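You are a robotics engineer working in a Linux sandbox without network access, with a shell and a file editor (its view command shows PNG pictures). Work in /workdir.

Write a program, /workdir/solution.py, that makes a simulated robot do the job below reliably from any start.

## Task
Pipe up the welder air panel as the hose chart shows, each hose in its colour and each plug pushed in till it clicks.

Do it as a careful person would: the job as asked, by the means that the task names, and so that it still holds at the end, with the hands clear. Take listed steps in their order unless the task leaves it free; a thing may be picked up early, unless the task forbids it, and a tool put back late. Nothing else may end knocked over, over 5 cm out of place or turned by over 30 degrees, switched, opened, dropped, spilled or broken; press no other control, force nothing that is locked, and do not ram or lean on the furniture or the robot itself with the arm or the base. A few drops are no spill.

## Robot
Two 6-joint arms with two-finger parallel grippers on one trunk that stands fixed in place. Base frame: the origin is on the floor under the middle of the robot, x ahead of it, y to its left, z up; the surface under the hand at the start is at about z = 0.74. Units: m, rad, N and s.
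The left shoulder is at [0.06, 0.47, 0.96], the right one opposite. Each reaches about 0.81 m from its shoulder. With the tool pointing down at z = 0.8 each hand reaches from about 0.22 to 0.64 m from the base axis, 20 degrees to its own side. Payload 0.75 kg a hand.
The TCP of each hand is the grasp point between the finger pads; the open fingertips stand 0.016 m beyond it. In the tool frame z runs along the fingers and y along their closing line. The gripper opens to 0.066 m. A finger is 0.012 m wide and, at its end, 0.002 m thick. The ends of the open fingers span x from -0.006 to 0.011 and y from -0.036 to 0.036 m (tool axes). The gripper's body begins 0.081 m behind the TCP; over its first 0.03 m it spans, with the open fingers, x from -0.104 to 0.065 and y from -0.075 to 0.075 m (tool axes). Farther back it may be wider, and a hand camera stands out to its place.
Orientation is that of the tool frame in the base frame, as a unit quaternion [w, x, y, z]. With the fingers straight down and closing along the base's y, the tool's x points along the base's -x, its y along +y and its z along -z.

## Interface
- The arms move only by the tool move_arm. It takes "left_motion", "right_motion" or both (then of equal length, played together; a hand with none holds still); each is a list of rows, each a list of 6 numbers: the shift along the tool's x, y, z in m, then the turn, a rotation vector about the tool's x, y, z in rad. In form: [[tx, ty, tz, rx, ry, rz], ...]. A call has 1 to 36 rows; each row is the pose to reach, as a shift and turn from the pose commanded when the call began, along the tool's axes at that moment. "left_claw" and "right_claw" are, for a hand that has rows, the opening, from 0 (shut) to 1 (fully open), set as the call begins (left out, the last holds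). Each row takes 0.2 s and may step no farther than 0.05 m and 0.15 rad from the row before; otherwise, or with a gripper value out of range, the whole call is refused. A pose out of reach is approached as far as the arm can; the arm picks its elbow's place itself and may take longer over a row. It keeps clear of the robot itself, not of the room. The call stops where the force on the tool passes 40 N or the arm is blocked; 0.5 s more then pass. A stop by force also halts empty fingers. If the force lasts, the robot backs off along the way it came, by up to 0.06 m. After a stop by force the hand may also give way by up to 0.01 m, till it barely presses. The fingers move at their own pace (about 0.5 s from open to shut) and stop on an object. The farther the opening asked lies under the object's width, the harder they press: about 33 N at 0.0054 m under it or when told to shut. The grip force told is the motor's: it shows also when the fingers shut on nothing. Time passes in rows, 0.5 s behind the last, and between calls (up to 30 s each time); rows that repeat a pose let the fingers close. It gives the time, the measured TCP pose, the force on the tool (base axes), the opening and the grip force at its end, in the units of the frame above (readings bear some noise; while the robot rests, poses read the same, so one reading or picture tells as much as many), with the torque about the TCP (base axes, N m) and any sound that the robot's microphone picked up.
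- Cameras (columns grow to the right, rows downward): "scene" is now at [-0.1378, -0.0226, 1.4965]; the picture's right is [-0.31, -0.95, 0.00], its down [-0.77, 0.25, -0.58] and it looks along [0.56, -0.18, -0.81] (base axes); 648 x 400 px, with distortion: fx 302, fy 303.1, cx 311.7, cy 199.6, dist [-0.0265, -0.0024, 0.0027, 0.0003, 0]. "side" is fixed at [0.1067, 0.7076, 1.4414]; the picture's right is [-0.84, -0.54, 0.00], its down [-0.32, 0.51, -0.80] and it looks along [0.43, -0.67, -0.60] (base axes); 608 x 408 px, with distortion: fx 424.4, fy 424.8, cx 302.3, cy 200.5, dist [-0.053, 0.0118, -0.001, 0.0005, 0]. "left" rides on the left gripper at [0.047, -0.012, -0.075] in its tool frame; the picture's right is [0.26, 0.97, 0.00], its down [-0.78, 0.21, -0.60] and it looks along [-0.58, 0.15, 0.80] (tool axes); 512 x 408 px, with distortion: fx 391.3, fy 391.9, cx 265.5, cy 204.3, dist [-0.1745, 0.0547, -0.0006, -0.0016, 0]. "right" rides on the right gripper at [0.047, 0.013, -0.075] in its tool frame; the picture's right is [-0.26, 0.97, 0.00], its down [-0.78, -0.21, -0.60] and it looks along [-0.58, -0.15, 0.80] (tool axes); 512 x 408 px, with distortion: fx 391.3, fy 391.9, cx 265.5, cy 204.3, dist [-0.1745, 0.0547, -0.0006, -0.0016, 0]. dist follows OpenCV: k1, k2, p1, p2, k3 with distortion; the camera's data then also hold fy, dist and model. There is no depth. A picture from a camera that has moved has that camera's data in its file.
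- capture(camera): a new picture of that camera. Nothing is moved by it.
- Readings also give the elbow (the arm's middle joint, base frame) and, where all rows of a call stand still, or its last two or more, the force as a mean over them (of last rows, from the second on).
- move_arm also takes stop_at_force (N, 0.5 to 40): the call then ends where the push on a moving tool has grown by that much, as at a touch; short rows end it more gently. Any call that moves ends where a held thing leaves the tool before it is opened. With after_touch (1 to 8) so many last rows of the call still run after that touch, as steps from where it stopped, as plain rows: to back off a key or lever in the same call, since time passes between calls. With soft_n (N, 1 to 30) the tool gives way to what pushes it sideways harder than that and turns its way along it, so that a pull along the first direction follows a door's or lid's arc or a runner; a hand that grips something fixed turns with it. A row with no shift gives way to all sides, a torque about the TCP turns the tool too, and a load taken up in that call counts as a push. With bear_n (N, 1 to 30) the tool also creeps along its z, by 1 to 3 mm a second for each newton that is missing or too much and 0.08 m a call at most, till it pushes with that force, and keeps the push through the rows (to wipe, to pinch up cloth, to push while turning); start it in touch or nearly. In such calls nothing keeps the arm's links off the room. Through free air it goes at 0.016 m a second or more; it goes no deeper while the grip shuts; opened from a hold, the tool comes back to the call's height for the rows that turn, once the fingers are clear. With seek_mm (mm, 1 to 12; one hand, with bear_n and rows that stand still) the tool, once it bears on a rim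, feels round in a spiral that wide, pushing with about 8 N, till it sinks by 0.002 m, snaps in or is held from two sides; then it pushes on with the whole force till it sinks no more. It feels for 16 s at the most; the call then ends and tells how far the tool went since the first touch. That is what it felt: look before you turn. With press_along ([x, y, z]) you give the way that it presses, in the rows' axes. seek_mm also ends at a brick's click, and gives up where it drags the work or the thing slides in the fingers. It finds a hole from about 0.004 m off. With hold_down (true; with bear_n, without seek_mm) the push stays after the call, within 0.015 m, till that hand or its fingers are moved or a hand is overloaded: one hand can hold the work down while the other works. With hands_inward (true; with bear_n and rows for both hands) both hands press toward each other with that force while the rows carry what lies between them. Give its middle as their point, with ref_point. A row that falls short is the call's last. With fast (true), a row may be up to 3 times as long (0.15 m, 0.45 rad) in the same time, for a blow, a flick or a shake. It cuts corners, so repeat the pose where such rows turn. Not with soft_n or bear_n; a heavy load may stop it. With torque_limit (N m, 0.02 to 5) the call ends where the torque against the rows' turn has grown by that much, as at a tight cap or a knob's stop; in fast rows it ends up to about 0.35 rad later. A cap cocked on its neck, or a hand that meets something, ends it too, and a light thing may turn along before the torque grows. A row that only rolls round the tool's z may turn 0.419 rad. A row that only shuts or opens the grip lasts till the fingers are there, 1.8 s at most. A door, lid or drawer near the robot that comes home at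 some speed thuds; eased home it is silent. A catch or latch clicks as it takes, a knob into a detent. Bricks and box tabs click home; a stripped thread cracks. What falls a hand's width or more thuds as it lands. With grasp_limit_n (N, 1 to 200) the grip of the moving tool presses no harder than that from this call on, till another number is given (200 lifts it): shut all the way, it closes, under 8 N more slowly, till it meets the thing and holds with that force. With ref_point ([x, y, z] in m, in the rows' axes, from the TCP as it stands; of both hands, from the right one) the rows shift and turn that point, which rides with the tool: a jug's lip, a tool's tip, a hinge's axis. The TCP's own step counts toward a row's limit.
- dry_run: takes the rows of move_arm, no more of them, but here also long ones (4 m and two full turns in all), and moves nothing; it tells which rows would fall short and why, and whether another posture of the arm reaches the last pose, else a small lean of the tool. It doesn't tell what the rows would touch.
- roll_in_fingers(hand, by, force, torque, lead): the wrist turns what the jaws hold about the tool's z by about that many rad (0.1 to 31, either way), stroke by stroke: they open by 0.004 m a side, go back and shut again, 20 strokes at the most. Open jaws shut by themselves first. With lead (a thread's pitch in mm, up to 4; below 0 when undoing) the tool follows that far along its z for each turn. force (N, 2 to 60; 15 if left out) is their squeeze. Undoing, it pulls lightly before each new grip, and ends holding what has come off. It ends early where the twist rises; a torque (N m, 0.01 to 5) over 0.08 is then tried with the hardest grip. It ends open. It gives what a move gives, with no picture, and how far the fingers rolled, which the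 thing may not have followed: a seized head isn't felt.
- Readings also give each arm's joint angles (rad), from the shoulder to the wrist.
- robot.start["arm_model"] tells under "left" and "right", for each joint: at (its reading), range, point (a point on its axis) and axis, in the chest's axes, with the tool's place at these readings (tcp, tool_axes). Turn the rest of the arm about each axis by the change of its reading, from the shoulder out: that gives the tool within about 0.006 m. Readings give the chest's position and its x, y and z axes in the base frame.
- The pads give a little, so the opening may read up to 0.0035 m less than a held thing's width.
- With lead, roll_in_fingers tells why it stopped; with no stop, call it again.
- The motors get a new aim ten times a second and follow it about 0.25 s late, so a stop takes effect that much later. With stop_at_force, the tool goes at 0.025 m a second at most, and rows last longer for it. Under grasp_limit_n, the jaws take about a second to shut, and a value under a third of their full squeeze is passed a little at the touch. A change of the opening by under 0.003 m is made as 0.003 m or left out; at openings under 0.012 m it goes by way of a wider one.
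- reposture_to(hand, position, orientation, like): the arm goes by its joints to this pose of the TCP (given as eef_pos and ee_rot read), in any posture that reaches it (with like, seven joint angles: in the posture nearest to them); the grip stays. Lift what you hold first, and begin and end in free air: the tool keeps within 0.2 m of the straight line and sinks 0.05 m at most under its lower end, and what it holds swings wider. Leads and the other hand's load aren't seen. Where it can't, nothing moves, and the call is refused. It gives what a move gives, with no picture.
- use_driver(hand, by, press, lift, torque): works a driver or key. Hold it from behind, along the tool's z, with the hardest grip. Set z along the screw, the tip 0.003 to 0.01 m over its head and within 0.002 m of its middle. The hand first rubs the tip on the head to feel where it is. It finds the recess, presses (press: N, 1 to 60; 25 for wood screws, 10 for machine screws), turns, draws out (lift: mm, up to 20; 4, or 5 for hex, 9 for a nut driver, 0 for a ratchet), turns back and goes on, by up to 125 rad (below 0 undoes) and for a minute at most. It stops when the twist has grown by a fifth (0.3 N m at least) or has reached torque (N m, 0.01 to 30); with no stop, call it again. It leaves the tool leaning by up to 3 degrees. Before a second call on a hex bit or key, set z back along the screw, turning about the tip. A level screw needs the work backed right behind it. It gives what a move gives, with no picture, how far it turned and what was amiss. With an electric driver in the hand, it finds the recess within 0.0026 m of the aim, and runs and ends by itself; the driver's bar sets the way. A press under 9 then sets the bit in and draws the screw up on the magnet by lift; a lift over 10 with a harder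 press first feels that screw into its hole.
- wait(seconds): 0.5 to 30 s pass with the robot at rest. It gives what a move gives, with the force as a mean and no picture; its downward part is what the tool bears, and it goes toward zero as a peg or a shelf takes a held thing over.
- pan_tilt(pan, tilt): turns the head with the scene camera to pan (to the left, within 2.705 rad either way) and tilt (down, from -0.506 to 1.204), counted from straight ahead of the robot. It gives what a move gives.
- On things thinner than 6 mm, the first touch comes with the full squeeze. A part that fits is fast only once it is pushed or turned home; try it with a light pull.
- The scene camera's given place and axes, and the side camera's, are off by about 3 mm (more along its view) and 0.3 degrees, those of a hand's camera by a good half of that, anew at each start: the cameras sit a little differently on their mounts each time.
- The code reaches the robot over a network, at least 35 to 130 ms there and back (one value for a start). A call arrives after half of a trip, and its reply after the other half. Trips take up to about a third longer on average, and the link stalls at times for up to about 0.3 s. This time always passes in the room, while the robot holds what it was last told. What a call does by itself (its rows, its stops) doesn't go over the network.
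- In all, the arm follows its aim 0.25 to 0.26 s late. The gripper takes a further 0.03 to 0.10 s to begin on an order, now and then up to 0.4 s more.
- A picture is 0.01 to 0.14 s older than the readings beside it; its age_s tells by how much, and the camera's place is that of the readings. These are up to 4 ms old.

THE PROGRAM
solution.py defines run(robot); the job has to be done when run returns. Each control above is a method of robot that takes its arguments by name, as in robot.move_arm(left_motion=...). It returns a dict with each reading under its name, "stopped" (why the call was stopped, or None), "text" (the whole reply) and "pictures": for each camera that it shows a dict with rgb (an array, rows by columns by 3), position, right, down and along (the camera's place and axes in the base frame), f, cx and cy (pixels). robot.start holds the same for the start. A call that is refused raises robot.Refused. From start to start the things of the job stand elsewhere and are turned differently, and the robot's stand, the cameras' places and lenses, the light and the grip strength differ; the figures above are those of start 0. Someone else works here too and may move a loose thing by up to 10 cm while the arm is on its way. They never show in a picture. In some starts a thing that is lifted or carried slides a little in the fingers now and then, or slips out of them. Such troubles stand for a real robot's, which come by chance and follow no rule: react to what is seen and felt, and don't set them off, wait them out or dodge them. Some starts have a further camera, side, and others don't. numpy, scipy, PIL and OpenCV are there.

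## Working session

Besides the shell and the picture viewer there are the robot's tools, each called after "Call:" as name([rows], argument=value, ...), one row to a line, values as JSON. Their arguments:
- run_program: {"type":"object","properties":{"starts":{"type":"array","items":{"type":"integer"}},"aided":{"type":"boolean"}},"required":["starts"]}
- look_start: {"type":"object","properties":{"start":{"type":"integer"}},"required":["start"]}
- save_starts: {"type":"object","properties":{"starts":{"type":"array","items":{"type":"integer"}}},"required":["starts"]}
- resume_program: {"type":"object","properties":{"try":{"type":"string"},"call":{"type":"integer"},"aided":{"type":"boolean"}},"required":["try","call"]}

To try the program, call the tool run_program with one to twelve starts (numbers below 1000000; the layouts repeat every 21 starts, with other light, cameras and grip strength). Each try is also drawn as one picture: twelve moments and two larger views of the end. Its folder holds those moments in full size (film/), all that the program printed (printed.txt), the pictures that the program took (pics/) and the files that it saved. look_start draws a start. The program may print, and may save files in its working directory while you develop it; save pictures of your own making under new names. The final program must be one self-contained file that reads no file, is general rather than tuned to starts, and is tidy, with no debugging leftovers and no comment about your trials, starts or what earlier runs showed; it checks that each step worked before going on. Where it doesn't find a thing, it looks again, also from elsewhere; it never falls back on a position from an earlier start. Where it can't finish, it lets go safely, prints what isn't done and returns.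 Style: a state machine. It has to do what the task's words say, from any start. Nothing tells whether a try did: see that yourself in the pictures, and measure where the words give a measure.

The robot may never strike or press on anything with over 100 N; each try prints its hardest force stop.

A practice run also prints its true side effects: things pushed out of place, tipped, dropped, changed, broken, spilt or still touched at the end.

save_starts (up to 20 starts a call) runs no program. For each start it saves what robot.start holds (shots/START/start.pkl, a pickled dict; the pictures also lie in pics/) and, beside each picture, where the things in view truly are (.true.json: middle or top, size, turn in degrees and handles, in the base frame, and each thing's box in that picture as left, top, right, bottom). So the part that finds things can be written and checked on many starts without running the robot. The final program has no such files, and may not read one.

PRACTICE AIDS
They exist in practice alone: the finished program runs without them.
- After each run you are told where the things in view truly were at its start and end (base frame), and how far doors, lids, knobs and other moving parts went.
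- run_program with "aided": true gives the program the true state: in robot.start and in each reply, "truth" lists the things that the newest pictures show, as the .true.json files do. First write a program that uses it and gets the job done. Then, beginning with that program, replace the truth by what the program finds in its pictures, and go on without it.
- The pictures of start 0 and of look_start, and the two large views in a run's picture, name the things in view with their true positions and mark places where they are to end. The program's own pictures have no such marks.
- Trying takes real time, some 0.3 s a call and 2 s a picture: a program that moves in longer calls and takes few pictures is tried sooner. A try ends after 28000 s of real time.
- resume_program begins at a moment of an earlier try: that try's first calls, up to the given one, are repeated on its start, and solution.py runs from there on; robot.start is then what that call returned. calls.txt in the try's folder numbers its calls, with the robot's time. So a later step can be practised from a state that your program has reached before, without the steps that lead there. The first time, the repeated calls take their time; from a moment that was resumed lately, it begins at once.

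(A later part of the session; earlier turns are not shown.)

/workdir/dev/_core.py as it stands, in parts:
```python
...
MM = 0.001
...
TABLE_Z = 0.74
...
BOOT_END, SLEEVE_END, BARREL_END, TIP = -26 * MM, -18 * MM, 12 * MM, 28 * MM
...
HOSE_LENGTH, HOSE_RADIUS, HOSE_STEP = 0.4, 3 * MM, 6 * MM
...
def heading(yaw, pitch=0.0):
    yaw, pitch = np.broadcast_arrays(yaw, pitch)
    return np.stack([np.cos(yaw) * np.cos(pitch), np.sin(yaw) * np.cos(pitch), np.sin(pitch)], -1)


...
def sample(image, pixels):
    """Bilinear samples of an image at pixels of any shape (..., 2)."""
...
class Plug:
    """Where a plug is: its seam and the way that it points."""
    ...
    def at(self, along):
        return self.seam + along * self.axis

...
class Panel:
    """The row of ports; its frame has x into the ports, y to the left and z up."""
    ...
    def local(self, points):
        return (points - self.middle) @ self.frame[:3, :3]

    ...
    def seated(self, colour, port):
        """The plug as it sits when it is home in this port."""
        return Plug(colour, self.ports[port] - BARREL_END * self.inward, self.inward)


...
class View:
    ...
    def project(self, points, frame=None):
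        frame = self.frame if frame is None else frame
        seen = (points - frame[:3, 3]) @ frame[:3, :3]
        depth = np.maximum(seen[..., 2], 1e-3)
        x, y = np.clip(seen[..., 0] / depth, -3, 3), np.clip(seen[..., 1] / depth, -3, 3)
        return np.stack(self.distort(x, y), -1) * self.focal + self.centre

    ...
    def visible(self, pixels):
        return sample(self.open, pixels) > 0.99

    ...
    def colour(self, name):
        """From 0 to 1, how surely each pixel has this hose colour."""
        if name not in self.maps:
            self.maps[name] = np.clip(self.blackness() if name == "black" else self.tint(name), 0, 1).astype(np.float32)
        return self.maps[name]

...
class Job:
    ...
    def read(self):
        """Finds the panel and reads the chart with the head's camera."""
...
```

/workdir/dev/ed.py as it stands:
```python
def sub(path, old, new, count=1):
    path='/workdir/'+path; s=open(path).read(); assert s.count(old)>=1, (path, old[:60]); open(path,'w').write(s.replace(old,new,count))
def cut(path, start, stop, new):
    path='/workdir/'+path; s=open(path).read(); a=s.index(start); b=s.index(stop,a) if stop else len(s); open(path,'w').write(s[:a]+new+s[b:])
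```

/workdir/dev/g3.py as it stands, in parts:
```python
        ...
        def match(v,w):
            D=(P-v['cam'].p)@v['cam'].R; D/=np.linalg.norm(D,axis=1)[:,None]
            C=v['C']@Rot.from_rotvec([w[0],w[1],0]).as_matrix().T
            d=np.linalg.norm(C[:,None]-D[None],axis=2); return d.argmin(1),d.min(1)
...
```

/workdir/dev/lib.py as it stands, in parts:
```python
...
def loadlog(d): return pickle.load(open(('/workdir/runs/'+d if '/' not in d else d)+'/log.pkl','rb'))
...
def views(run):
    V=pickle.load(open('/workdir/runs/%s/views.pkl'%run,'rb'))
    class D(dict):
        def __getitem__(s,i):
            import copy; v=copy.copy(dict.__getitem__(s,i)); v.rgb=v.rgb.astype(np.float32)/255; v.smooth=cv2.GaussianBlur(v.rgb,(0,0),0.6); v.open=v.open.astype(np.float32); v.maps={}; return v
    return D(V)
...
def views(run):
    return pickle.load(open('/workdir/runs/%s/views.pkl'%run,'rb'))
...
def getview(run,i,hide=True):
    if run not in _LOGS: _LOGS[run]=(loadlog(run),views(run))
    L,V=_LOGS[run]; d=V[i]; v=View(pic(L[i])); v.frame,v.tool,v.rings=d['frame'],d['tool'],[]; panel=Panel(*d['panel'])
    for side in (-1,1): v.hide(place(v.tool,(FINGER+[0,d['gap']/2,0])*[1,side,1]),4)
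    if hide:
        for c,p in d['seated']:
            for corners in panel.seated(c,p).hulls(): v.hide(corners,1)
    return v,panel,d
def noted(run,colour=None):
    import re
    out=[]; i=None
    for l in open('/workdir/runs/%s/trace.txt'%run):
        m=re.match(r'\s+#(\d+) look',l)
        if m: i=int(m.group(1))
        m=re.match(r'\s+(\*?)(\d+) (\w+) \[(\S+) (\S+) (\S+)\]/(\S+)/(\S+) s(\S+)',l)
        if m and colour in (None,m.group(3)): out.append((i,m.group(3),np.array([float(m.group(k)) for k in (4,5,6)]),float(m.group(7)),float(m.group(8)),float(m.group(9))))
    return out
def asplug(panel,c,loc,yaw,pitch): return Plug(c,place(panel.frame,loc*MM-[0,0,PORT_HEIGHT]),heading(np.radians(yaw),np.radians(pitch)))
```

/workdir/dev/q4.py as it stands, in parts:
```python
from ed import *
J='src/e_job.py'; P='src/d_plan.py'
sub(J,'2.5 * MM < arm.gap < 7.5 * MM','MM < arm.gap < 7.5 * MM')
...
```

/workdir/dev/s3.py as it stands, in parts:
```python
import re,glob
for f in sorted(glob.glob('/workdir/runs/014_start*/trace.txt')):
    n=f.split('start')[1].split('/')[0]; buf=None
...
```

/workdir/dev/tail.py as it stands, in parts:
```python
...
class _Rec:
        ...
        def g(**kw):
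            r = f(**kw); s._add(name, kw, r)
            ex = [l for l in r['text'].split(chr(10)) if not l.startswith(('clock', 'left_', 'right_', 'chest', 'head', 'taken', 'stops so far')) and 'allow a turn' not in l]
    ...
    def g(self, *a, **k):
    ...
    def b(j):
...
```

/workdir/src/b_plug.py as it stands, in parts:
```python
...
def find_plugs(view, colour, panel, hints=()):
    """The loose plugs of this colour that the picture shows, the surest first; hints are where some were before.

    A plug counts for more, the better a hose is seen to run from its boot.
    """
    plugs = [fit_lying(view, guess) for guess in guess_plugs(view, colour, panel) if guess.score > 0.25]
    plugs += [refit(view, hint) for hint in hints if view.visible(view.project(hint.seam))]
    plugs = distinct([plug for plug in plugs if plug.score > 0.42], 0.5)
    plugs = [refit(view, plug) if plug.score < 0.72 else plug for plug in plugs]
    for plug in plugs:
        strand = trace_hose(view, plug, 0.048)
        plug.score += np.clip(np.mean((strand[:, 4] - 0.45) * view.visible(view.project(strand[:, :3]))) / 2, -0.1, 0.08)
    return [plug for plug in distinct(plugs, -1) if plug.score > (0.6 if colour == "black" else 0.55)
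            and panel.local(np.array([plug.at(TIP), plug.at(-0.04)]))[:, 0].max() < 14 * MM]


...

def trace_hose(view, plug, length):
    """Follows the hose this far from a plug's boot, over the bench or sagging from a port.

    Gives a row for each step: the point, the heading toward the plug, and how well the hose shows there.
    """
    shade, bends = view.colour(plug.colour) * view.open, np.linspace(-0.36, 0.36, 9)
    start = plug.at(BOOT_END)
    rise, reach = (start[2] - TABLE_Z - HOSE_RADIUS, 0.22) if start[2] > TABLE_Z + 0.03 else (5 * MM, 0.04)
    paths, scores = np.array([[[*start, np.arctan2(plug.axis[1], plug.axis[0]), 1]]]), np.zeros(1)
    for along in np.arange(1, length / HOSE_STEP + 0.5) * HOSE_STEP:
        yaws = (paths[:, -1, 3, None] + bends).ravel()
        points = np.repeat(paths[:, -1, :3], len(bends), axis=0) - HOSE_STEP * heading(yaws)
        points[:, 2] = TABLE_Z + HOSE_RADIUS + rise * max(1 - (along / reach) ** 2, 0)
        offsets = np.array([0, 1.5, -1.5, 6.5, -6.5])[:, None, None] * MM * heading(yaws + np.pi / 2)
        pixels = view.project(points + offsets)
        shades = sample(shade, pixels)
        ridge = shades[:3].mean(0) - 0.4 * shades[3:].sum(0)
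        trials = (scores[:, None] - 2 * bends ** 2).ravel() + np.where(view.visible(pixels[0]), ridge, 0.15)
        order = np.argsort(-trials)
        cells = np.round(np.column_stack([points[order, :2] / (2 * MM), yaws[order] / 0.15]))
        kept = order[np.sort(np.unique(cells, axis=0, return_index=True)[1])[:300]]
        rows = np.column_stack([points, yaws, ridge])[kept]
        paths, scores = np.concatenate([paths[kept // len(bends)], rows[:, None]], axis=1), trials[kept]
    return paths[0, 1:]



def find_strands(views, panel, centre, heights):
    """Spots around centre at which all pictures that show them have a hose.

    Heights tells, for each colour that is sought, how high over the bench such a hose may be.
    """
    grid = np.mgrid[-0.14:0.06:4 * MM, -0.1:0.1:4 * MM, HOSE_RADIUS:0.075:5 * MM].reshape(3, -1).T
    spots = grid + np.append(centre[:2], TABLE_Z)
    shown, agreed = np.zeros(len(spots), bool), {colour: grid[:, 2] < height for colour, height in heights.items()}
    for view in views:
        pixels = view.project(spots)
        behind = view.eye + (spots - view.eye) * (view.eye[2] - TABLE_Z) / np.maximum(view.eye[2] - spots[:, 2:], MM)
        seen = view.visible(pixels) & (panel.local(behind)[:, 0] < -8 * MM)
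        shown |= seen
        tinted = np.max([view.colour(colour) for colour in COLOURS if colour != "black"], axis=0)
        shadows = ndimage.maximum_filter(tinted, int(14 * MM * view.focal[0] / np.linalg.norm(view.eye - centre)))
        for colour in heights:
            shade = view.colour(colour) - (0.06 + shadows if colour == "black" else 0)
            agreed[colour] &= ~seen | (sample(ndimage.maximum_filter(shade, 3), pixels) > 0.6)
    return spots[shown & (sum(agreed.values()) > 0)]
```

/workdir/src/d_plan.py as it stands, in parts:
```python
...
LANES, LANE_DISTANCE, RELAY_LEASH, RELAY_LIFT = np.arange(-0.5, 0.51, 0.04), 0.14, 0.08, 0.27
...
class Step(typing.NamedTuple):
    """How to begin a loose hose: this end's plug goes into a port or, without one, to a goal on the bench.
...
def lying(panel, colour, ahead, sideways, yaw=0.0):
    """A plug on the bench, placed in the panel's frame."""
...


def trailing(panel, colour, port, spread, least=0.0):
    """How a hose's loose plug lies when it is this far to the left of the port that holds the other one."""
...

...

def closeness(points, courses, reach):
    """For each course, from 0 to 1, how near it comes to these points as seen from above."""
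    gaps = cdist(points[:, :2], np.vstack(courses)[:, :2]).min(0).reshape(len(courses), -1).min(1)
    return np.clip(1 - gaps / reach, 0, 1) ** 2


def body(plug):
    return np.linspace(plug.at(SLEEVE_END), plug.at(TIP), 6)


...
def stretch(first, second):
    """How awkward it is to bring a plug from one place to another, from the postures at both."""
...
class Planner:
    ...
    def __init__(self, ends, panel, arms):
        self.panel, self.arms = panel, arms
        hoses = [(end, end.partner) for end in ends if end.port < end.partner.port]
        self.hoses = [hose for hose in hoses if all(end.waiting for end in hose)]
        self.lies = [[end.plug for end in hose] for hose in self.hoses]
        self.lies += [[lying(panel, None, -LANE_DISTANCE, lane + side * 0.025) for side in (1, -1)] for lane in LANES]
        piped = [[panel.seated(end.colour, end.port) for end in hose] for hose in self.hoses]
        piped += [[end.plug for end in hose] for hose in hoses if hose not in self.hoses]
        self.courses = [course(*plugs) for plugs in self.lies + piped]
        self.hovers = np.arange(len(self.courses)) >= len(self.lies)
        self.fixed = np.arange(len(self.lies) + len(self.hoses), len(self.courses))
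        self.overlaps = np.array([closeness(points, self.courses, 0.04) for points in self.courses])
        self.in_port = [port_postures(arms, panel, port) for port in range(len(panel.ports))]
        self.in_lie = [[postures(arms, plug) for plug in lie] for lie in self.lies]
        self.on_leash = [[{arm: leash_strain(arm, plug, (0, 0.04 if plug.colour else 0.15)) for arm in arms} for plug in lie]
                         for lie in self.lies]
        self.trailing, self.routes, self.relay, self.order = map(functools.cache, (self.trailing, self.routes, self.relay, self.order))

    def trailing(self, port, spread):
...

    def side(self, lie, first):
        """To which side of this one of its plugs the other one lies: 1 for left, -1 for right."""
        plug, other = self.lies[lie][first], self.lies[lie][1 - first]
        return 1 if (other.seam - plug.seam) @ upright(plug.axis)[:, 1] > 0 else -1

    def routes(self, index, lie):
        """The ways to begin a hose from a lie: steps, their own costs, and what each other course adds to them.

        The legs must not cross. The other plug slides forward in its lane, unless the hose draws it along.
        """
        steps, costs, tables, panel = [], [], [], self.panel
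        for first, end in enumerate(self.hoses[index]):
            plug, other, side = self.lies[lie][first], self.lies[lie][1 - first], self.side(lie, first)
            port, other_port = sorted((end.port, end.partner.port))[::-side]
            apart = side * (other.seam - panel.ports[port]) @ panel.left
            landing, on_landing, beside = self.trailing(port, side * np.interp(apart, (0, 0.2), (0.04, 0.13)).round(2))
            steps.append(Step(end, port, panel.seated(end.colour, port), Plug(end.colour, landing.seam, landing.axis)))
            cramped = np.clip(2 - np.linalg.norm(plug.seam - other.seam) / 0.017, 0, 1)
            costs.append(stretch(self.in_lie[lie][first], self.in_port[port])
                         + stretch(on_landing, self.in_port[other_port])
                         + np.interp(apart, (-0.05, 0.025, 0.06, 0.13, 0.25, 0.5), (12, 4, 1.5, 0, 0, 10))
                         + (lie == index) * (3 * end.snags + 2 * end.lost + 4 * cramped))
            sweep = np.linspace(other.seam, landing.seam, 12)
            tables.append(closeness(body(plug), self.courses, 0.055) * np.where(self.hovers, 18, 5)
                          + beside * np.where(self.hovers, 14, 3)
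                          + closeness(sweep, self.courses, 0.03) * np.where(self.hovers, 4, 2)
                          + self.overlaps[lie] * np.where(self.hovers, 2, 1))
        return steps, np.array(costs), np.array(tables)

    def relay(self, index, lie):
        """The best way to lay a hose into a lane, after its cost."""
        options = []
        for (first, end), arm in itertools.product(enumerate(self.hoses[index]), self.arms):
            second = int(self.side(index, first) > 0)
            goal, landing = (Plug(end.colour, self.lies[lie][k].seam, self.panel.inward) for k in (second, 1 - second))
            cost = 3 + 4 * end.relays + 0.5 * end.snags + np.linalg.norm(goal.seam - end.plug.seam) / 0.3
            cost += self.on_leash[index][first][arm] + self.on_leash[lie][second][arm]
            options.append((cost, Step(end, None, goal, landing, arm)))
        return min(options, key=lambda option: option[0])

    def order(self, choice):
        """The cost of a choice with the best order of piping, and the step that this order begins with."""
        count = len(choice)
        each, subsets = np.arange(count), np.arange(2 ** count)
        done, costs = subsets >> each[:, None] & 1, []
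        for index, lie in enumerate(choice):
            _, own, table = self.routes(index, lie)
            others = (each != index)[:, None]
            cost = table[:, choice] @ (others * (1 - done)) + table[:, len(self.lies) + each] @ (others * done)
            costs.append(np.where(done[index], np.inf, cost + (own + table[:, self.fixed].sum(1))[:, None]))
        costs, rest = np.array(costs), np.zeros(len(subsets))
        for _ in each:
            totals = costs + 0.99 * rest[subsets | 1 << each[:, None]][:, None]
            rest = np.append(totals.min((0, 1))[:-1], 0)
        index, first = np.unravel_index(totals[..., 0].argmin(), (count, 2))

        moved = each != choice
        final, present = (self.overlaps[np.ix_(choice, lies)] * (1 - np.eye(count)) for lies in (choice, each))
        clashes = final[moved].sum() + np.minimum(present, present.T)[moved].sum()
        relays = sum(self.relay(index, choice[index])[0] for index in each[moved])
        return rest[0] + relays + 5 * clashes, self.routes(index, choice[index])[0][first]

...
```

View /workdir/pics/a.png

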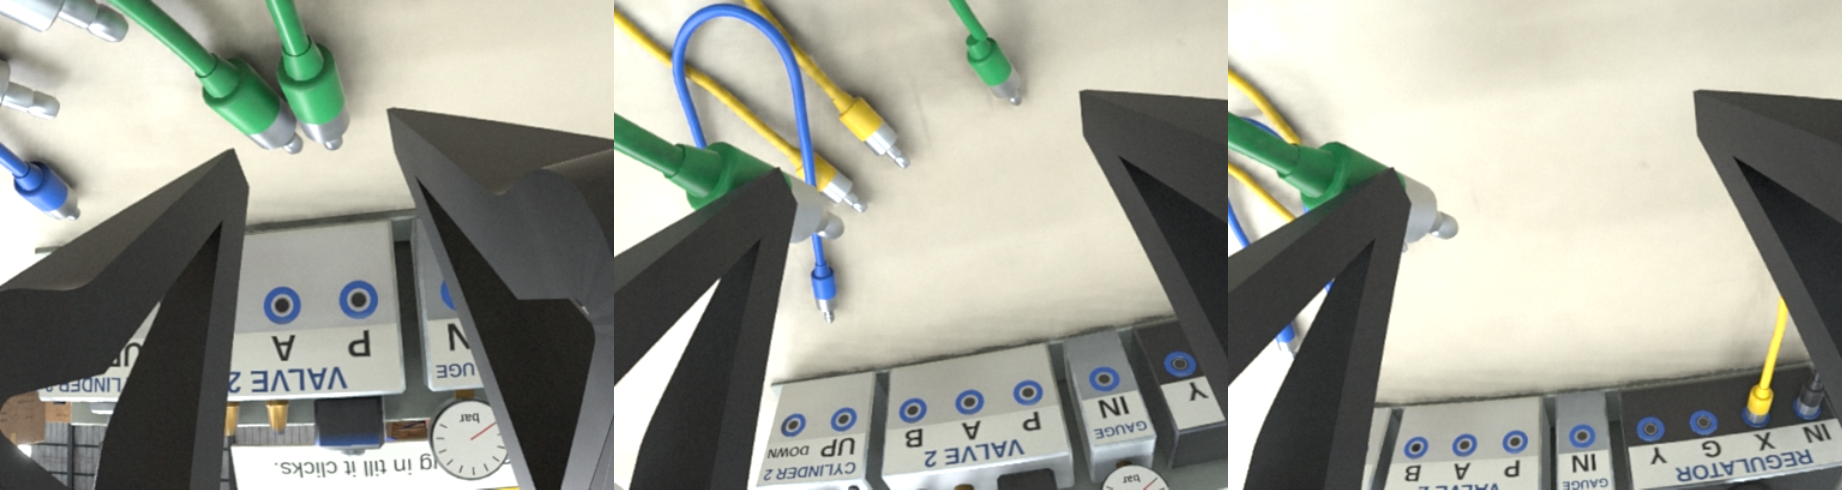

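```bash
cd /workdir/dev; cat o1.py; ls ../shots | tr '\n' ' '; cat ed.py
```

```text
from lib import *
import _core
def scene(s):
    st=pickle.load(open('/workdir/shots/%d/start.pkl'%s,'rb')); arms=[Arm(Fake(st),h) for h in HANDS]
    P=Panel(*find_panel(View(st['pictures']['scene']))); ends=[]
    rng=np.random.default_rng(s)
    for (c,ports),y in zip([('red',(1,2)),('blue',(0,3)),('yellow',(4,7)),('green',(8,10)),('black',(5,6)),('red',(12,15)),('yellow',(9,11)),('blue',(13,14))],np.arange(0.37,-0.4,-0.106)):
        a,b=(End(c,p,P) for p in ports); a.partner,b.partner=b,a; ends+=[a,b]; ax=heading(rng.normal()*0.2); m=np.array([rng.uniform(0.37,0.5),P.middle[1]+y+rng.normal()*0.015,REST_Z])
        for e,sg in ((a,1),(b,-1)): e.plug=Plug(c,m+sg*0.024*upright(ax)[:,1],ax); e.lost=False
    return arms,P,ends
def play(s):
    arms,P,ends=scene(s); out=[]; t=time.time()
    for k in range(16):
        if all(e.seated for e in ends): break
        pl=Planner(ends,P,arms); r=pl.next_step(); e=r.end; base=pl.order(tuple(range(len(pl.hoses))))[0]
        if r.port is None:
            out.append('%s%d>%d'%(e.colour[:3].upper(),min(e.port,e.partner.port),P.local((r.goal.seam+r.landing.seam)/2)[1]*1000)); e.plug,e.partner.plug=r.goal,r.landing; e.relays+=1; e.partner.relays+=1
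        else:
            out.append('%s%d(%d)'%(e.colour[:3],r.port,P.local(r.landing.seam)[1]*1000)); e.seated=e.partner.seated=True
            for x in (e,e.partner): x.plug=P.seated(x.colour,x.port)
        if k==0 or r.port is not None and '>' in out[-2]: out[-1]+='[%.0f]'%base
    return '%d %.3f %s %.1fs'%(s,P.middle[1],' '.join(out),time.time()-t)
if __name__=='__main__':
    from multiprocessing import Pool
    for l in Pool(2).map(play,range(0,20)): print(l)
0 1 10 11 12 13 14 15 16 17 18 19 2 3 4 5 6 7 8 9 def sub(path, old, new, count=1):
    path='/workdir/'+path; s=open(path).read(); assert s.count(old)>=1, (path, old[:60]); open(path,'w').write(s.replace(old,new,count))
def cut(path, start, stop, new):
    path='/workdir/'+path; s=open(path).read(); a=s.index(start); b=s.index(stop,a) if stop else len(s); open(path,'w').write(s[:a]+new+s[b:])
```

```bash
cd /workdir; cp -r src src_016; cd dev; python o1.py | cut -c1-200 | head -8; python - <<'E'
from ed import *
f='src/d_plan.py'
cut(f,'def closeness(points','def body(plug)','''def gaps(points, courses):
    """How near each course comes to these points, as seen from above."""
    return cdist(points[:, :2], np.vstack(courses)[:, :2]).min(0).reshape(len(courses), -1).min(1)


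def closeness(points, courses, reach):
    """For each course, from 0 to 1, how near it comes to these points."""
    return np.clip(1 - gaps(points, courses) / reach, 0, 1) ** 2


''')
sub(f,'''        self.lies += [[lying(panel, None, -LANE_DISTANCE, lane + side * 0.025) for side in (1, -1)] for lane in LANES]
        piped = [[panel.seated(end.colour, end.port) for end in hose] for hose in self.hoses]
        piped += [[end.plug for end in hose] for hose in hoses if hose not in self.hoses]
''','''        self.lies += [[lying(panel, None, -LANE_DISTANCE, lane + side * 0.012) for side in (1, -1)] for lane in LANES]
        begun = [hose for hose in hoses if hose not in self.hoses]
        piped = [[panel.seated(end.colour, end.port) for end in hose] for hose in self.hoses]
        piped += [[end.plug for end in hose] for hose in begun]
        self.taken = np.array([[-1, -1]] * len(self.lies) + [[end.port for end in hose] for hose in self.hoses + begun])
''')
sub(f,'''        self.trailing, self.routes, self.relay, self.order = map(functools.cache, (self.trailing, self.routes, self.relay, self.order))
''','''        for name in ("trailing", "at_foot", "routes", "relay", "order"):
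            setattr(self, name, functools.cache(getattr(self, name)))
''')
sub(f,'''    def side(self, lie, first):''','''    def at_foot(self, port, side):
        """For each course, the share of the panel's foot to this side of a port at which it bars the fingers."""
        plugs = [lying(self.panel, None, -0.045, Panel.SIDEWAYS[port] + side * spread) for spread in (0.03, 0.06, 0.09, 0.12)]
        return np.mean([np.interp(gaps(body(plug), self.courses), (0.028, 0.048), (1, 0)) for plug in plugs], axis=0)

    def side(self, lie, first):''')
cut(f,'        The legs must not cross.','    def relay(self','''        The other plug slides forward in its lane, or rolls on to the panel's foot. If its port is on the
        far side of the first, the legs will cross, so the ports in between should be piped by then.
        """
        steps, costs, tables, panel = [], [], [], self.panel
        ports = sorted(end.port for end in self.hoses[index])
        inside = np.any((self.taken > ports[0]) & (self.taken < ports[1]), axis=1)
        for (first, end), (port, other_port) in itertools.product(enumerate(self.hoses[index]), (ports, ports[::-1])):
            plug, other, side = self.lies[lie][first], self.lies[lie][1 - first], self.side(lie, first)
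            apart, crossed = side * (other.seam - panel.ports[port]) @ panel.left, side * (other_port - port) > 0
            landing, on_landing, beside = self.trailing(port, side * np.interp(apart, (0, 0.2), (0.04, 0.13)).round(2))
            steps.append(Step(end, port, panel.seated(end.colour, port), Plug(end.colour, landing.seam, landing.axis)))
            cramped = np.clip(2 - np.linalg.norm(plug.seam - other.seam) / 0.017, 0, 1)
            costs.append(stretch(self.in_lie[lie][first], self.in_port[port])
                         + stretch(on_landing, self.in_port[other_port])
                         + np.interp(apart, (-0.05, 0.025, 0.06, 0.12, 0.25, 0.5), (16, 7, 3, 0, 0, 10))
                         + crossed * (1.5 + 8 * inside.sum()) + cramped + (lie == index) * (3 * end.snags + 2 * end.lost))
            sweep = np.linspace(other.seam, landing.seam, 12)
            tables.append(closeness(body(plug), self.courses, 0.055) * np.where(self.hovers, 18, 5)
                          + beside * np.where(self.hovers, 14, 3)
                          + self.at_foot(port, side) * np.where(self.hovers, 9, 0.5)
                          + closeness(sweep, self.courses, 0.03) * np.where(self.hovers, 4, 2)
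                          + self.overlaps[lie] * np.where(self.hovers, 2, 1) - 8 * crossed * inside)
        return steps, np.array(costs), np.array(tables)

''')
sub(f,'''            goal, landing = (Plug(end.colour, self.lies[lie][k].seam, self.panel.inward) for k in (second, 1 - second))
''','''            goal, landing = (Plug(end.colour, self.lies[lie][k].seam, self.panel.inward) for k in (second, 1 - second))
''')
sub(f,'totals[..., 0].argmin(), (count, 2))','totals[..., 0].argmin(), totals.shape[:2])')
sub('dev/o1.py',"out.append('%s%d(%d)'%(e.colour[:3],r.port,P.local(r.landing.seam)[1]*1000));","out.append('%s%d%s%s'%(e.colour[:3],r.port,'L' if (r.landing.seam-r.goal.seam)[1]>0 else 'R','x' if (r.landing.seam-r.goal.seam)[1]*(e.port+e.partner.port-2*r.port)>0 else ''));")
E
python o1.py | cut -c1-200
```

```text
0 0.003 RED12>-499[100] BLU0>459 BLA5>259 GRE8>-20 gre10(-26)[38] yel7(130) yel9(-192) blu13(-355) bla6(192) red2(365) blu3(343) red12(-343) 9.4s
1 -0.001 RED1>419[82] RED12>-459 GRE8>-140 yel7(131)[30] blu3(293) bla5(-13) gre8(-120) yel9(-192) blu13(-355) red2(385) red12(-343) 8.0s
2 -0.099 RED1>459[86] RED12>-460 GRE8>-140 yel7(131)[43] blu3(293) bla5(-3) gre8(-120) yel9(-192) blu13(-355) red2(385) red12(-343) 8.5s
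3 0.001 RED1>419[85] RED12>-500 GRE8>-180 yel7(131)[36] blu3(283) bla5(-13) gre8(-140) yel9(-192) blu13(-365) red2(385) red12(-343) 8.9s
4 0.097 RED1>419[99] RED12>-460 GRE8>-180 yel7(121)[37] bla5(-13) gre8(-140) yel9(-192) blu13(-355) blu0(261) red12(-343) red2(385) 8.0s
5 -0.095 RED1>419[76] RED12>-459 GRE8>-140 yel7(141)[37] blu3(283) bla5(-13) gre8(-120) yel9(-192) blu13(-365) red2(385) red12(-343) 8.0s
6 -0.049 RED1>419[89] RED12>-460 GRE8>-140 yel7(131)[38] blu3(293) bla5(-13) gre8(-120) yel9(-193) blu13(-355) red2(385) red12(-343) 8.6s
7 0.049 RED1>419[86] RED12>-459 GRE8>-140 yel7(131)[33] bla5(-13) gre8(-120) yel9(-192) blu13(-355) blu0(251) red2(384) red12(-343) 8.3s
0 0.003 BLU0>459[112] YEL4>299 BLA5>179 YEL9>-60 blu13R[25] red12Lx yel11L gre8Lx bla6L yel4Lx red2L blu0Lx 11.3s
1 -0.001 RED12>-459[107] GRE8>-140 BLU0>59 red2L[24] blu3Rx yel7L bla6Rx gre8R yel11Rx blu13R red15Rx 10.0s
2 -0.099 BLU0>499[108] YEL4>259 BLA5>139 RED12>-460 yel9R[30] gre8Lx bla6L blu13R yel4Lx red2L blu0Lx red15Rx 12.2s
3 0.001 RED12>-500[101] GRE8>-140 BLU0>19 red2L[25] blu3Rx yel7L bla6Rx gre8R yel11Rx blu13R red15Rx 9.9s
4 0.097 RED12>-500[106] GRE8>-140 BLU0>19 red2L[26] blu3Rx yel7L bla6Rx gre8R yel11Rx blu13R red15Rx 9.8s
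5 -0.095 BLU0>499[95] RED12>-499 GRE8>-140 YEL4>299 bla5R[28] gre8R yel11Rx blu13R yel4Lx red2L blu0Lx red15Rx 11.9s
6 -0.049 RED12>-460[101] GRE8>-140 BLU0>59 red2L[29] blu3Rx yel7L bla6Rx gre8R yel11Rx blu13R red15Rx 10.8s
7 0.049 BLU0>459[109] RED12>-500 BLA5>-20 GRE8>-100 YEL4>299 bla5R[23] gre8R yel11Rx blu13R yel4Lx red2L red15Rx blu0Lx 13.8s
8 -0.099 BLU0>499[110] YEL4>259 BLA5>139 RED12>-499 yel9R[29] gre8Lx bla6L blu13R yel4Lx red2L blu0Lx red15Rx 12.6s
9 -0.105 RED12>-460[120] GRE8>-180 YEL4>-100 BLU0>99 red2L[30] blu3Rx bla5R yel7Rx gre8R yel11Rx blu13R red15Rx 12.5s
10 -0.001 BLU0>459[96] RED12>-459 GRE8>-140 yel7L[25] red2L bla6Rx gre8R yel11Rx blu13R blu0Lx red15Rx 10.1s
11 0.001 GRE8>19[94] RED12>-459 BLU0>459 YEL4>299 bla5R[26] gre10L yel11Rx blu13R yel4Lx red2L red15Rx blu0Lx 12.3s
12 -0.095 BLU0>499[114] YEL4>299 RED12>-460 BLA5>139 yel9R[28] gre8Lx bla6L blu13R yel4Lx red2L blu0Lx red15Rx 12.1s
13 -0.095 BLU0>499[107] RED12>-460 YEL4>259 BLA5>139 yel9R[28] gre8Lx bla6L yel4Lx red2L blu0Lx blu13R red15Rx 12.0s
14 -0.092 BLU0>499[104] RED12>-460 YEL4>259 BLA5>139 yel9R[26] gre8Lx bla6L blu13R yel4Lx red2L blu0Lx red15Rx 12.2s
15 -0.001 BLU0>499[113] RED12>-460 GRE8>-140 YEL4>299 bla5R[23] gre8R yel4Lx red2L yel11Rx blu13R blu0Lx red15Rx 11.7s
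16 0.055 BLU0>499[101] YEL4>299 RED12>-460 GRE8>-100 bla5R[20] gre8R yel11Rx blu13R yel4Lx red2L blu0Lx red15Rx 11.9s
17 -0.097 BLU0>499[118] YEL4>259 RED12>-499 BLA5>139 yel9R[26] gre8Lx bla6L blu13R yel4Lx red2L blu0Lx red15Rx 12.3s
18 0.045 RED12>-500[109] GRE8>-180 BLU0>59 YEL4>-100 red2L[19] blu3Rx bla5R yel7Rx gre8R yel11Rx blu13R red15Rx 12.0s
19 0.049 BLU0>459[104] YEL4>299 RED12>-500 GRE8>-100 bla5R[24] gre8R yel11Rx blu13R yel4Lx red2L red15Rx blu0Lx 11.8s
```

```bash
cd /workdir; diff -r src src_016 | head -90; ls /tmp/bash_jobs.*/ | tail -3
```

```text
diff -r src/d_plan.py src_016/d_plan.py
281,285d280
< def gaps(points, courses):
<     """How near each course comes to these points, as seen from above."""
<     return cdist(points[:, :2], np.vstack(courses)[:, :2]).min(0).reshape(len(courses), -1).min(1)
< 
< 
287,288c282,284
<     """For each course, from 0 to 1, how near it comes to these points."""
<     return np.clip(1 - gaps(points, courses) / reach, 0, 1) ** 2
---
>     """For each course, from 0 to 1, how near it comes to these points as seen from above."""
>     gaps = cdist(points[:, :2], np.vstack(courses)[:, :2]).min(0).reshape(len(courses), -1).min(1)
>     return np.clip(1 - gaps / reach, 0, 1) ** 2
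329,330c325
<         self.lies += [[lying(panel, None, -LANE_DISTANCE, lane + side * 0.012) for side in (1, -1)] for lane in LANES]
<         begun = [hose for hose in hoses if hose not in self.hoses]
---
>         self.lies += [[lying(panel, None, -LANE_DISTANCE, lane + side * 0.025) for side in (1, -1)] for lane in LANES]
332,333c327
<         piped += [[end.plug for end in hose] for hose in begun]
<         self.taken = np.array([[-1, -1]] * len(self.lies) + [[end.port for end in hose] for hose in self.hoses + begun])
---
>         piped += [[end.plug for end in hose] for hose in hoses if hose not in self.hoses]
342,343c336
<         for name in ("trailing", "at_foot", "routes", "relay", "order"):
<             setattr(self, name, functools.cache(getattr(self, name)))
---
>         self.trailing, self.routes, self.relay, self.order = map(functools.cache, (self.trailing, self.routes, self.relay, self.order))
349,353d341
<     def at_foot(self, port, side):
<         """For each course, the share of the panel's foot to this side of a port at which it bars the fingers."""
<         plugs = [lying(self.panel, None, -0.045, Panel.SIDEWAYS[port] + side * spread) for spread in (0.03, 0.06, 0.09, 0.12)]
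<         return np.mean([np.interp(gaps(body(plug), self.courses), (0.028, 0.048), (1, 0)) for plug in plugs], axis=0)
< 
362,363c350
<         The other plug slides forward in its lane, or rolls on to the panel's foot. If its port is on the
<         far side of the first, the legs will cross, so the ports in between should be piped by then.
---
>         The legs must not cross. The other plug slides forward in its lane, unless the hose draws it along.
366,368c353
<         ports = sorted(end.port for end in self.hoses[index])
<         inside = np.any((self.taken > ports[0]) & (self.taken < ports[1]), axis=1)
<         for (first, end), (port, other_port) in itertools.product(enumerate(self.hoses[index]), (ports, ports[::-1])):
---
>         for first, end in enumerate(self.hoses[index]):
370c355,356
<             apart, crossed = side * (other.seam - panel.ports[port]) @ panel.left, side * (other_port - port) > 0
---
>             port, other_port = sorted((end.port, end.partner.port))[::-side]
>             apart = side * (other.seam - panel.ports[port]) @ panel.left
376,377c362,363
<                          + np.interp(apart, (-0.05, 0.025, 0.06, 0.12, 0.25, 0.5), (16, 7, 3, 0, 0, 10))
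<                          + crossed * (1.5 + 8 * inside.sum()) + cramped + (lie == index) * (3 * end.snags + 2 * end.lost))
---
>                          + np.interp(apart, (-0.05, 0.025, 0.06, 0.13, 0.25, 0.5), (12, 4, 1.5, 0, 0, 10))
>                          + (lie == index) * (3 * end.snags + 2 * end.lost + 4 * cramped))
381d366
<                           + self.at_foot(port, side) * np.where(self.hovers, 9, 0.5)
383c368
<                           + self.overlaps[lie] * np.where(self.hovers, 2, 1) - 8 * crossed * inside)
---
>                           + self.overlaps[lie] * np.where(self.hovers, 2, 1))
411c396
<         index, first = np.unravel_index(totals[..., 0].argmin(), totals.shape[:2])
---
>         index, first = np.unravel_index(totals[..., 0].argmin(), (count, 2))
538b45c44270
```

```bash
cd /workdir/dev; cat > s6.py <<'E'
import re,glob,sys,numpy as np
SW=[351,309,255,213,171,117,63,21,-21,-63,-117,-171,-213,-255,-309,-351]
P={0:3,3:0,1:2,2:1,4:7,7:4,5:6,6:5,8:10,10:8,9:11,11:9,12:15,15:12,13:14,14:13}
# leash grasps on second plugs: before -> after, relative to the first plug's port
for f in sorted(glob.glob('/workdir/runs/%s_start*/trace.txt'%sys.argv[1])):
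    n=f.split('runs/')[1].split('/')[0].replace('_start','.'); pend=None
    for l in open(f):
        if l.startswith('GRASP'):
            m=re.match(r'GRASP (\D+)(\d+) t=(\d+) #(\d+) (\w) b(\S+) tilt (\S+) .*cost (\S+) at \[(\S+) (\S+) (\S+)\]/(\S+)/\S+ \S+( leash (\d+))?( land)?',l)
            p=int(m.group(2)); pos='%4.0f %4.0f /%4.0f'%(float(m.group(9)),float(m.group(10))-SW[P[p]],float(m.group(12)))
            if pend: print(pend+' -> '+pos+(' LEASH' if m.group(13) else '')+' c'+m.group(8))
            pend='%s #%-4s %-8s c%-4s t%s %s l%-3s'%(n,m.group(4),m.group(1)+m.group(2),m.group(8),m.group(7),pos,m.group(14)) if m.group(13) and not m.group(15) else None
        elif pend:
            s=l.strip()
            if s.startswith('grip gap') and ' g' not in pend[45:]: pend+=' g'+s.split()[2]
            if 'stopped in row' in s and s[0]=='#': pend+=' STOP'
            if 'heard' in s: pend+=' '+s.split('heard:')[1].split()[0]
E
python s6.py '01[24]' | cut -c1-140
```

```text
014.42 #380  black6   c5.1  t0.00  -26  -99 / -23 l91  g0.0 ->  -25 -100 / -23 LEASH c26.5
014.42 #421  black6   c26.5 t0.50  -25 -100 / -23 l43  g4.6 ->  -46  -82 / -24 c17.8
014.42 #622  yellow11 c4.0  t0.25  -15  -30 /   3 l55  g0.0 ->  -20  -35 / -37 LEASH c5.4
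014.42 #664  yellow11 c5.4  t0.25  -20  -35 / -37 l85  g0.0 ->  -23  -32 / -44 LEASH c3.7
014.42 #710  yellow11 c3.7  t0.25  -23  -32 / -44 l85  g0.8 ->  -15  -35 / -49 LEASH c26.2
014.42 #781  yellow11 c26.2 t0.50  -15  -35 / -49 l37  g0.0 ->  -22  -35 / -33 LEASH c3.7
014.42 #828  yellow11 c3.7  t0.25  -22  -35 / -33 l85  g0.0 -> -118  -38 / -14 c0.5
014.45 #532  yellow11 c4.7  t0.25  -26  -86 / -21 l79  g0.0 ->  -30 -101 / -24 LEASH c4.5
014.45 #548  yellow11 c4.5  t0.25  -30 -101 / -24 l67  g4.4 -> -102 -133 / -55 c2.3
014.45 #781  red15    c5.1  t0.00  -21  -10 /  19 l103 g3.2 -> -133 -149 / -65 c4.0
014.45 #868  black6   c7.4  t0.50  -25 -123 / -31 l85  g4.4 ->  -28 -122 / -28 c24.8
014.45 #914  black6   c3.5  t0.25  -29  -84 / -23 l61  g0.0 ->  -26 -101 / -22 LEASH c4.3
014.47 #371  black6   c8.6  t0.50  -33 -117 / -27 l79  g4.8 -> -132 -135 / -53 c3.0
014.47 #686  red15    c3.8  t0.25  -99 -100 / -77 l73  g0.0 ->  -32  -62 / -42 LEASH c6.1
014.47 #702  red15    c6.1  t0.25  -32  -62 / -42 l91  g4.4 STOP -> -125 -144 / -89 c2.9
014.49 #474  yellow11 c25.4 t0.25  -27  -40 /   2 l85  g4.8 ->  -63 -106 / -26 c2.6
014.50 #309  black6   c5.4  t0.25  -30   64 /  48 l97  g5.2 STOP ->  -30   12 /  33 LEASH c2.3
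014.50 #333  black6   c2.3  t0.25  -30   12 /  33 l73  g4.7 STOP thud ->  -29  -38 /   5 c2.9
014.51 #283  black6   c8.3  t0.00  -28  -98 / -22 l121 g0.0 ->  -27  -98 / -21 c24.6
014.51 #566  yellow11 c27.5 t0.50  -29  -41 / -38 l79  g5.0 STOP pop ->  -27  -67 / -51 LEASH c7.9
014.51 #615  yellow11 c7.9  t0.50  -27  -67 / -51 l43  g4.0 -> -131 -125 / -88 c0.3
014.52 #389  green10  c2.5  t0.25  -23   11 /  33 l79  g4.8 ->  -26  -56 /  -1 c0.4
014.52 #554  red15    c4.8  t0.25  -22   41 /  39 l97  g4.8 ->  -83 -110 / -28 c1.1
014.52 #784  red1     c2.8  t0.25  -20   13 /  31 l85  g4.0 -> -121  110 /  82 c1.0
014.53 #475  blue14   c0.1  t0.00  -94 -128 / -49 l55  g4.3 ->  -25 -107 / -23 LEASH c2.5
014.53 #502  blue14   c2.5  t0.25  -25 -107 / -23 l55  g4.6 ->  -25 -109 / -22 c2.0
```

```bash
cd /workdir/dev; python - <<'E'
from ed import *
f='src/b_plug.py'
cut(f,'def trace_hose(','def find_strands','''def ridge(views, colour, points, yaws):
    """How well the pictures show a hose that runs through each of these points with its heading."""
    offsets = np.array([0, 1.5, -1.5, 6.5, -6.5])[:, None, None] * MM * heading(yaws + np.pi / 2)
    total, count = 0.0015, 0.01
    for view in views:
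        pixels = view.project(points + offsets)
        shades, seen = sample(view.colour(colour), pixels), view.visible(pixels[0])
        total, count = total + seen * (shades[:3].mean(0) - 0.4 * shades[3:].sum(0)), count + seen
    return total / count


def trace_hose(views, plug, length):
    """Follows the hose this far from a plug's boot, over the bench or sagging from a port.

    Gives a row for each step: the point, the heading toward the plug, and how well the hose shows there.
    """
    start, floor = plug.at(BOOT_END), TABLE_Z + HOSE_RADIUS
    rise, reach, climbs = (start[2] - floor, 0.2, (0, -2, 2)) if start[2] > TABLE_Z + 0.03 else (5 * MM, 0.04, (0,))
    bends, climbs = np.array(list(itertools.product(np.linspace(-0.36, 0.36, 9), climbs))).T
    sags = np.diff(rise * np.maximum(1 - (np.arange(length / HOSE_STEP + 0.5) * HOSE_STEP / reach) ** 2, 0))
    paths, scores = np.array([[[*start, np.arctan2(plug.axis[1], plug.axis[0]), 1]]]), np.zeros(1)
    for sag in sags:
        yaws = (paths[:, -1, 3, None] + bends).ravel()
        points = np.repeat(paths[:, -1, :3], len(bends), axis=0) - HOSE_STEP * heading(yaws)
        points[:, 2] = np.maximum(points[:, 2] + sag + np.tile(climbs * MM, len(paths)), floor)
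        shown = ridge(views, plug.colour, points, yaws)
        trials = (scores[:, None] - 2 * bends ** 2 - 0.03 * climbs ** 2).ravel() + shown
        order = np.argsort(-trials)
        cells = np.round(np.column_stack([points[order] / [2 * MM, 2 * MM, 4 * MM], yaws[order] / 0.15]))
        kept = order[np.sort(np.unique(cells, axis=0, return_index=True)[1])[:300]]
        rows = np.column_stack([points, yaws, shown])[kept]
        paths, scores = np.concatenate([paths[kept // len(bends)], rows[:, None]], axis=1), trials[kept]
    return paths[0, 1:]


''')
sub(f,'trace_hose(view, plug, 0.048)','trace_hose([view], plug, 0.048)')
E
cat > v1.py <<'E'
from lib import *
# v1.py run:idx  -> traces of the target's hose and of the seated hoses near it, from the views before that grasp
import re
def case(run,idx):
    V=views(run); L=loadlog(run); lines=open('/workdir/runs/%s/trace.txt'%run).read().split('\n')
    G=[(int(m.group(2)),m) for m in (re.match(r'GRASP (\D+)\d+ t=\d+ #(\d+).* at \[(\S+) (\S+) (\S+)\]/(\S+)/(\S+)',l) for l in lines) if m]
    k=[g[0] for g in G].index(idx); m=G[k][1]; ids=[i for i in V if G[k-1][0]<i<=idx and V[i]['held'] is None][-8:]
    vs=[getview(run,i)[0] for i in ids]; _,panel,d=getview(run,ids[-1])
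    plug=asplug(panel,m.group(1),np.array([float(m.group(j)) for j in (3,4,5)]),float(m.group(6)),float(m.group(7)))
    return vs,panel,d,plug
if __name__=='__main__':
  rows=[]
  for a in sys.argv[1:]:
    run,i=a.split(':'); run='014_start'+run if '_' not in run else run; vs,panel,d,plug=case(run,int(i)); t=time.time()
    T=[trace_hose(vs[:-1],plug,0.15)]+[trace_hose(vs[:-1],panel.seated(c,p),0.17) for c,p in d['seated'] if abs(panel.ports[p][1]-plug.seam[1])<0.17]
    print(a,len(vs),'%.1fs'%(time.time()-t),[(int(1000*(x[[8,16,-1],2]-TABLE_Z)[0]),int(1000*(x[16,2]-TABLE_Z)),int(1000*(x[-1,2]-TABLE_Z)),round(x[:,4].mean(),2)) for x in T])
    ims=[]
    for v in (vs[:-1][-2:] if len(vs)>2 else vs):
        im=(np.clip(v.rgb[...,::-1]*1.25,0,1)**0.8*255).astype(np.uint8).copy()
        for k,x in enumerate(T):
            for u in v.project(x[:,:3]): cv2.circle(im,tuple(np.round(u).astype(int).tolist()),2,(255,0,255) if k==0 else (255,255,0),-1)
        cv2.putText(im,a,(5,400),0,0.6,(0,255,255),2); ims.append(im[:,:])
    rows.append(np.hstack(ims))
  while len(rows)%2: rows.append(rows[0]*0)
  cv2.imwrite('/workdir/pics/a.png',cv2.resize(np.vstack([np.hstack(rows[k:k+2]) for k in range(0,len(rows),2)]),None,fx=0.9,fy=0.9,interpolation=cv2.INTER_AREA))
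E
python v1.py 42:380 42:622 45:781 45:868 49:474 52:389
```

```text
42:380 8 1.4s [(3, 3, 3, np.float64(0.59)), (36, 21, 3, np.float64(0.83)), (38, 21, 3, np.float64(0.84)), (42, 33, 12, np.float64(0.6))]
42:622 3 1.5s [(3, 3, 3, np.float64(0.62)), (46, 37, 16, np.float64(0.39)), (44, 33, 12, np.float64(0.72)), (50, 41, 30, np.float64(0.66)), (36, 21, 3, np.float64(0.67)), (46, 37, 16, np.float64(0.15))]
45:781 8 2.8s [(9, 9, 9, np.float64(0.54)), (48, 45, 32, np.float64(0.87)), (36, 21, 3, np.float64(0.7)), (40, 25, 4, np.float64(0.89)), (40, 31, 10, np.float64(0.9)), (46, 33, 12, np.float64(0.9)), (36, 29, 18, np.float64(0.76))]
45:868 5 2.1s [(3, 3, 3, np.float64(0.41)), (50, 43, 3, np.float64(0.54)), (46, 43, 22, np.float64(0.48)), (46, 37, 16, np.float64(0.15)), (42, 33, 12, np.float64(0.86)), (46, 37, 16, np.float64(0.5)), (46, 37, 10, np.float64(0.65))]
49:474 8 2.3s [(3, 3, 3, np.float64(0.94)), (44, 33, 10, np.float64(0.89)), (44, 35, 14, np.float64(0.89)), (42, 33, 16, np.float64(0.82)), (44, 25, 10, np.float64(0.88)), (40, 27, 3, np.float64(0.55))]
52:389 7 1.7s [(3, 3, 3, np.float64(0.84)), (40, 30, 10, np.float64(0.86)), (44, 32, 10, np.float64(0.77)), (44, 36, 10, np.float64(0.46)), (40, 32, 6, np.float64(0.62))]
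```

View /workdir/pics/a.png

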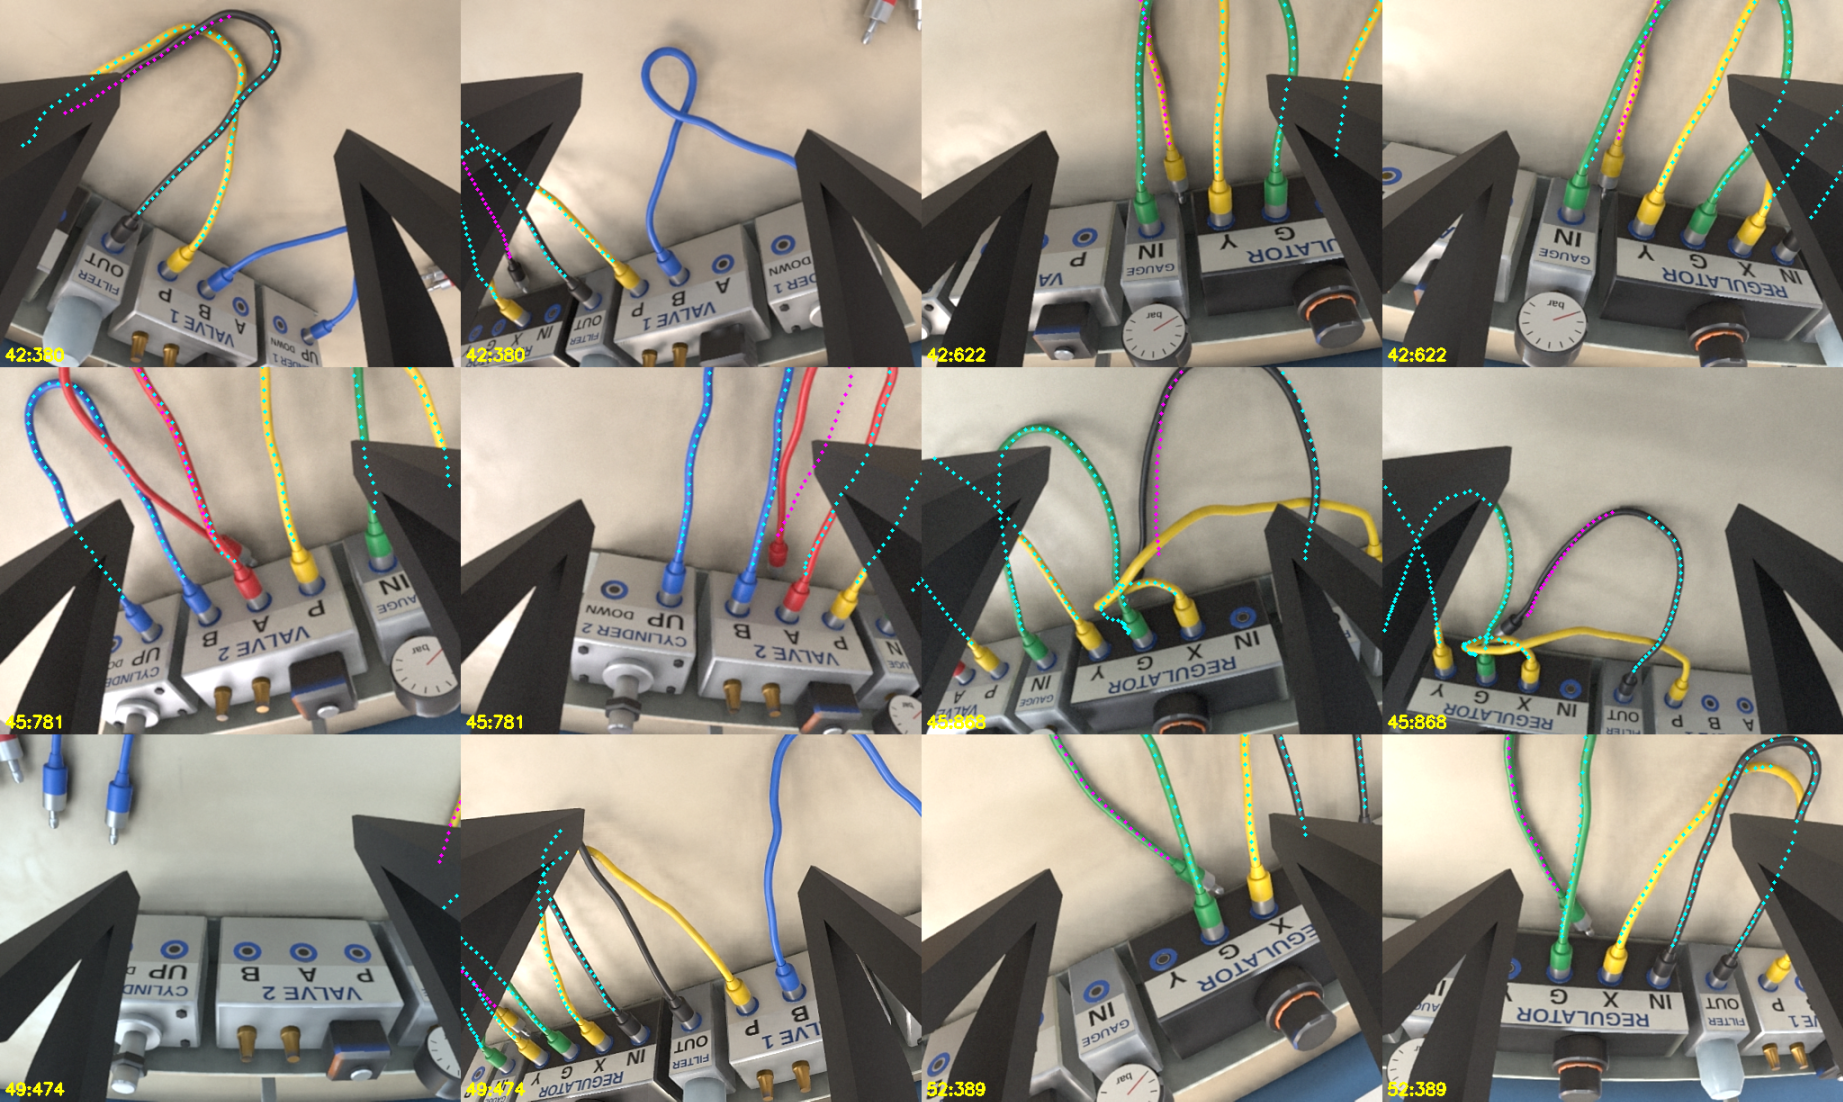

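```bash
cd /workdir/dev; python - <<'E'
from ed import *
f='src/b_plug.py'
sub(f,'''    rise, reach, climbs = (start[2] - floor, 0.2, (0, -2, 2)) if start[2] > TABLE_Z + 0.03 else (5 * MM, 0.04, (0,))
''','''    rise = start[2] - floor
    reach, climbs = (0.2, (0, -2, 2)) if rise > 0.027 else (0.04, (0,))
''')
E
python v1.py 45:781 50:333 51:566 47:702 52:554 52:784
```

```text
45:781 8 2.8s [(3, 3, 3, np.float64(0.49)), (48, 45, 32, np.float64(0.87)), (36, 21, 3, np.float64(0.7)), (40, 25, 4, np.float64(0.89)), (40, 31, 10, np.float64(0.9)), (46, 33, 12, np.float64(0.9)), (36, 29, 18, np.float64(0.76))]
50:333 5 1.5s [(3, 3, 3, np.float64(0.62)), (50, 55, 34, np.float64(0.57)), (42, 33, 12, np.float64(0.9)), (40, 31, 6, np.float64(0.88)), (42, 33, 12, np.float64(0.56))]
51:566 3 1.4s [(3, 3, 3, np.float64(0.86)), (49, 40, 19, np.float64(0.18)), (45, 30, 3, np.float64(0.81)), (47, 36, 15, np.float64(0.62)), (47, 38, 17, np.float64(0.69)), (47, 38, 17, np.float64(0.15))]
47:702 3 1.4s [(3, 3, 3, np.float64(0.9)), (46, 33, 3, np.float64(0.85)), (46, 33, 10, np.float64(0.9)), (44, 35, 14, np.float64(0.9)), (46, 37, 18, np.float64(0.57)), (46, 37, 16, np.float64(0.18))]
52:554 3 1.3s [(3, 3, 3, np.float64(0.94)), (45, 36, 14, np.float64(0.88)), (45, 36, 12, np.float64(0.72)), (47, 38, 18, np.float64(0.24)), (47, 38, 16, np.float64(0.15)), (53, 48, 26, np.float64(0.38))]
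52:784 3 0.8s [(3, 3, 3, np.float64(0.71)), (47, 38, 17, np.float64(0.86)), (43, 34, 13, np.float64(0.45)), (47, 38, 17, np.float64(0.15))]
```

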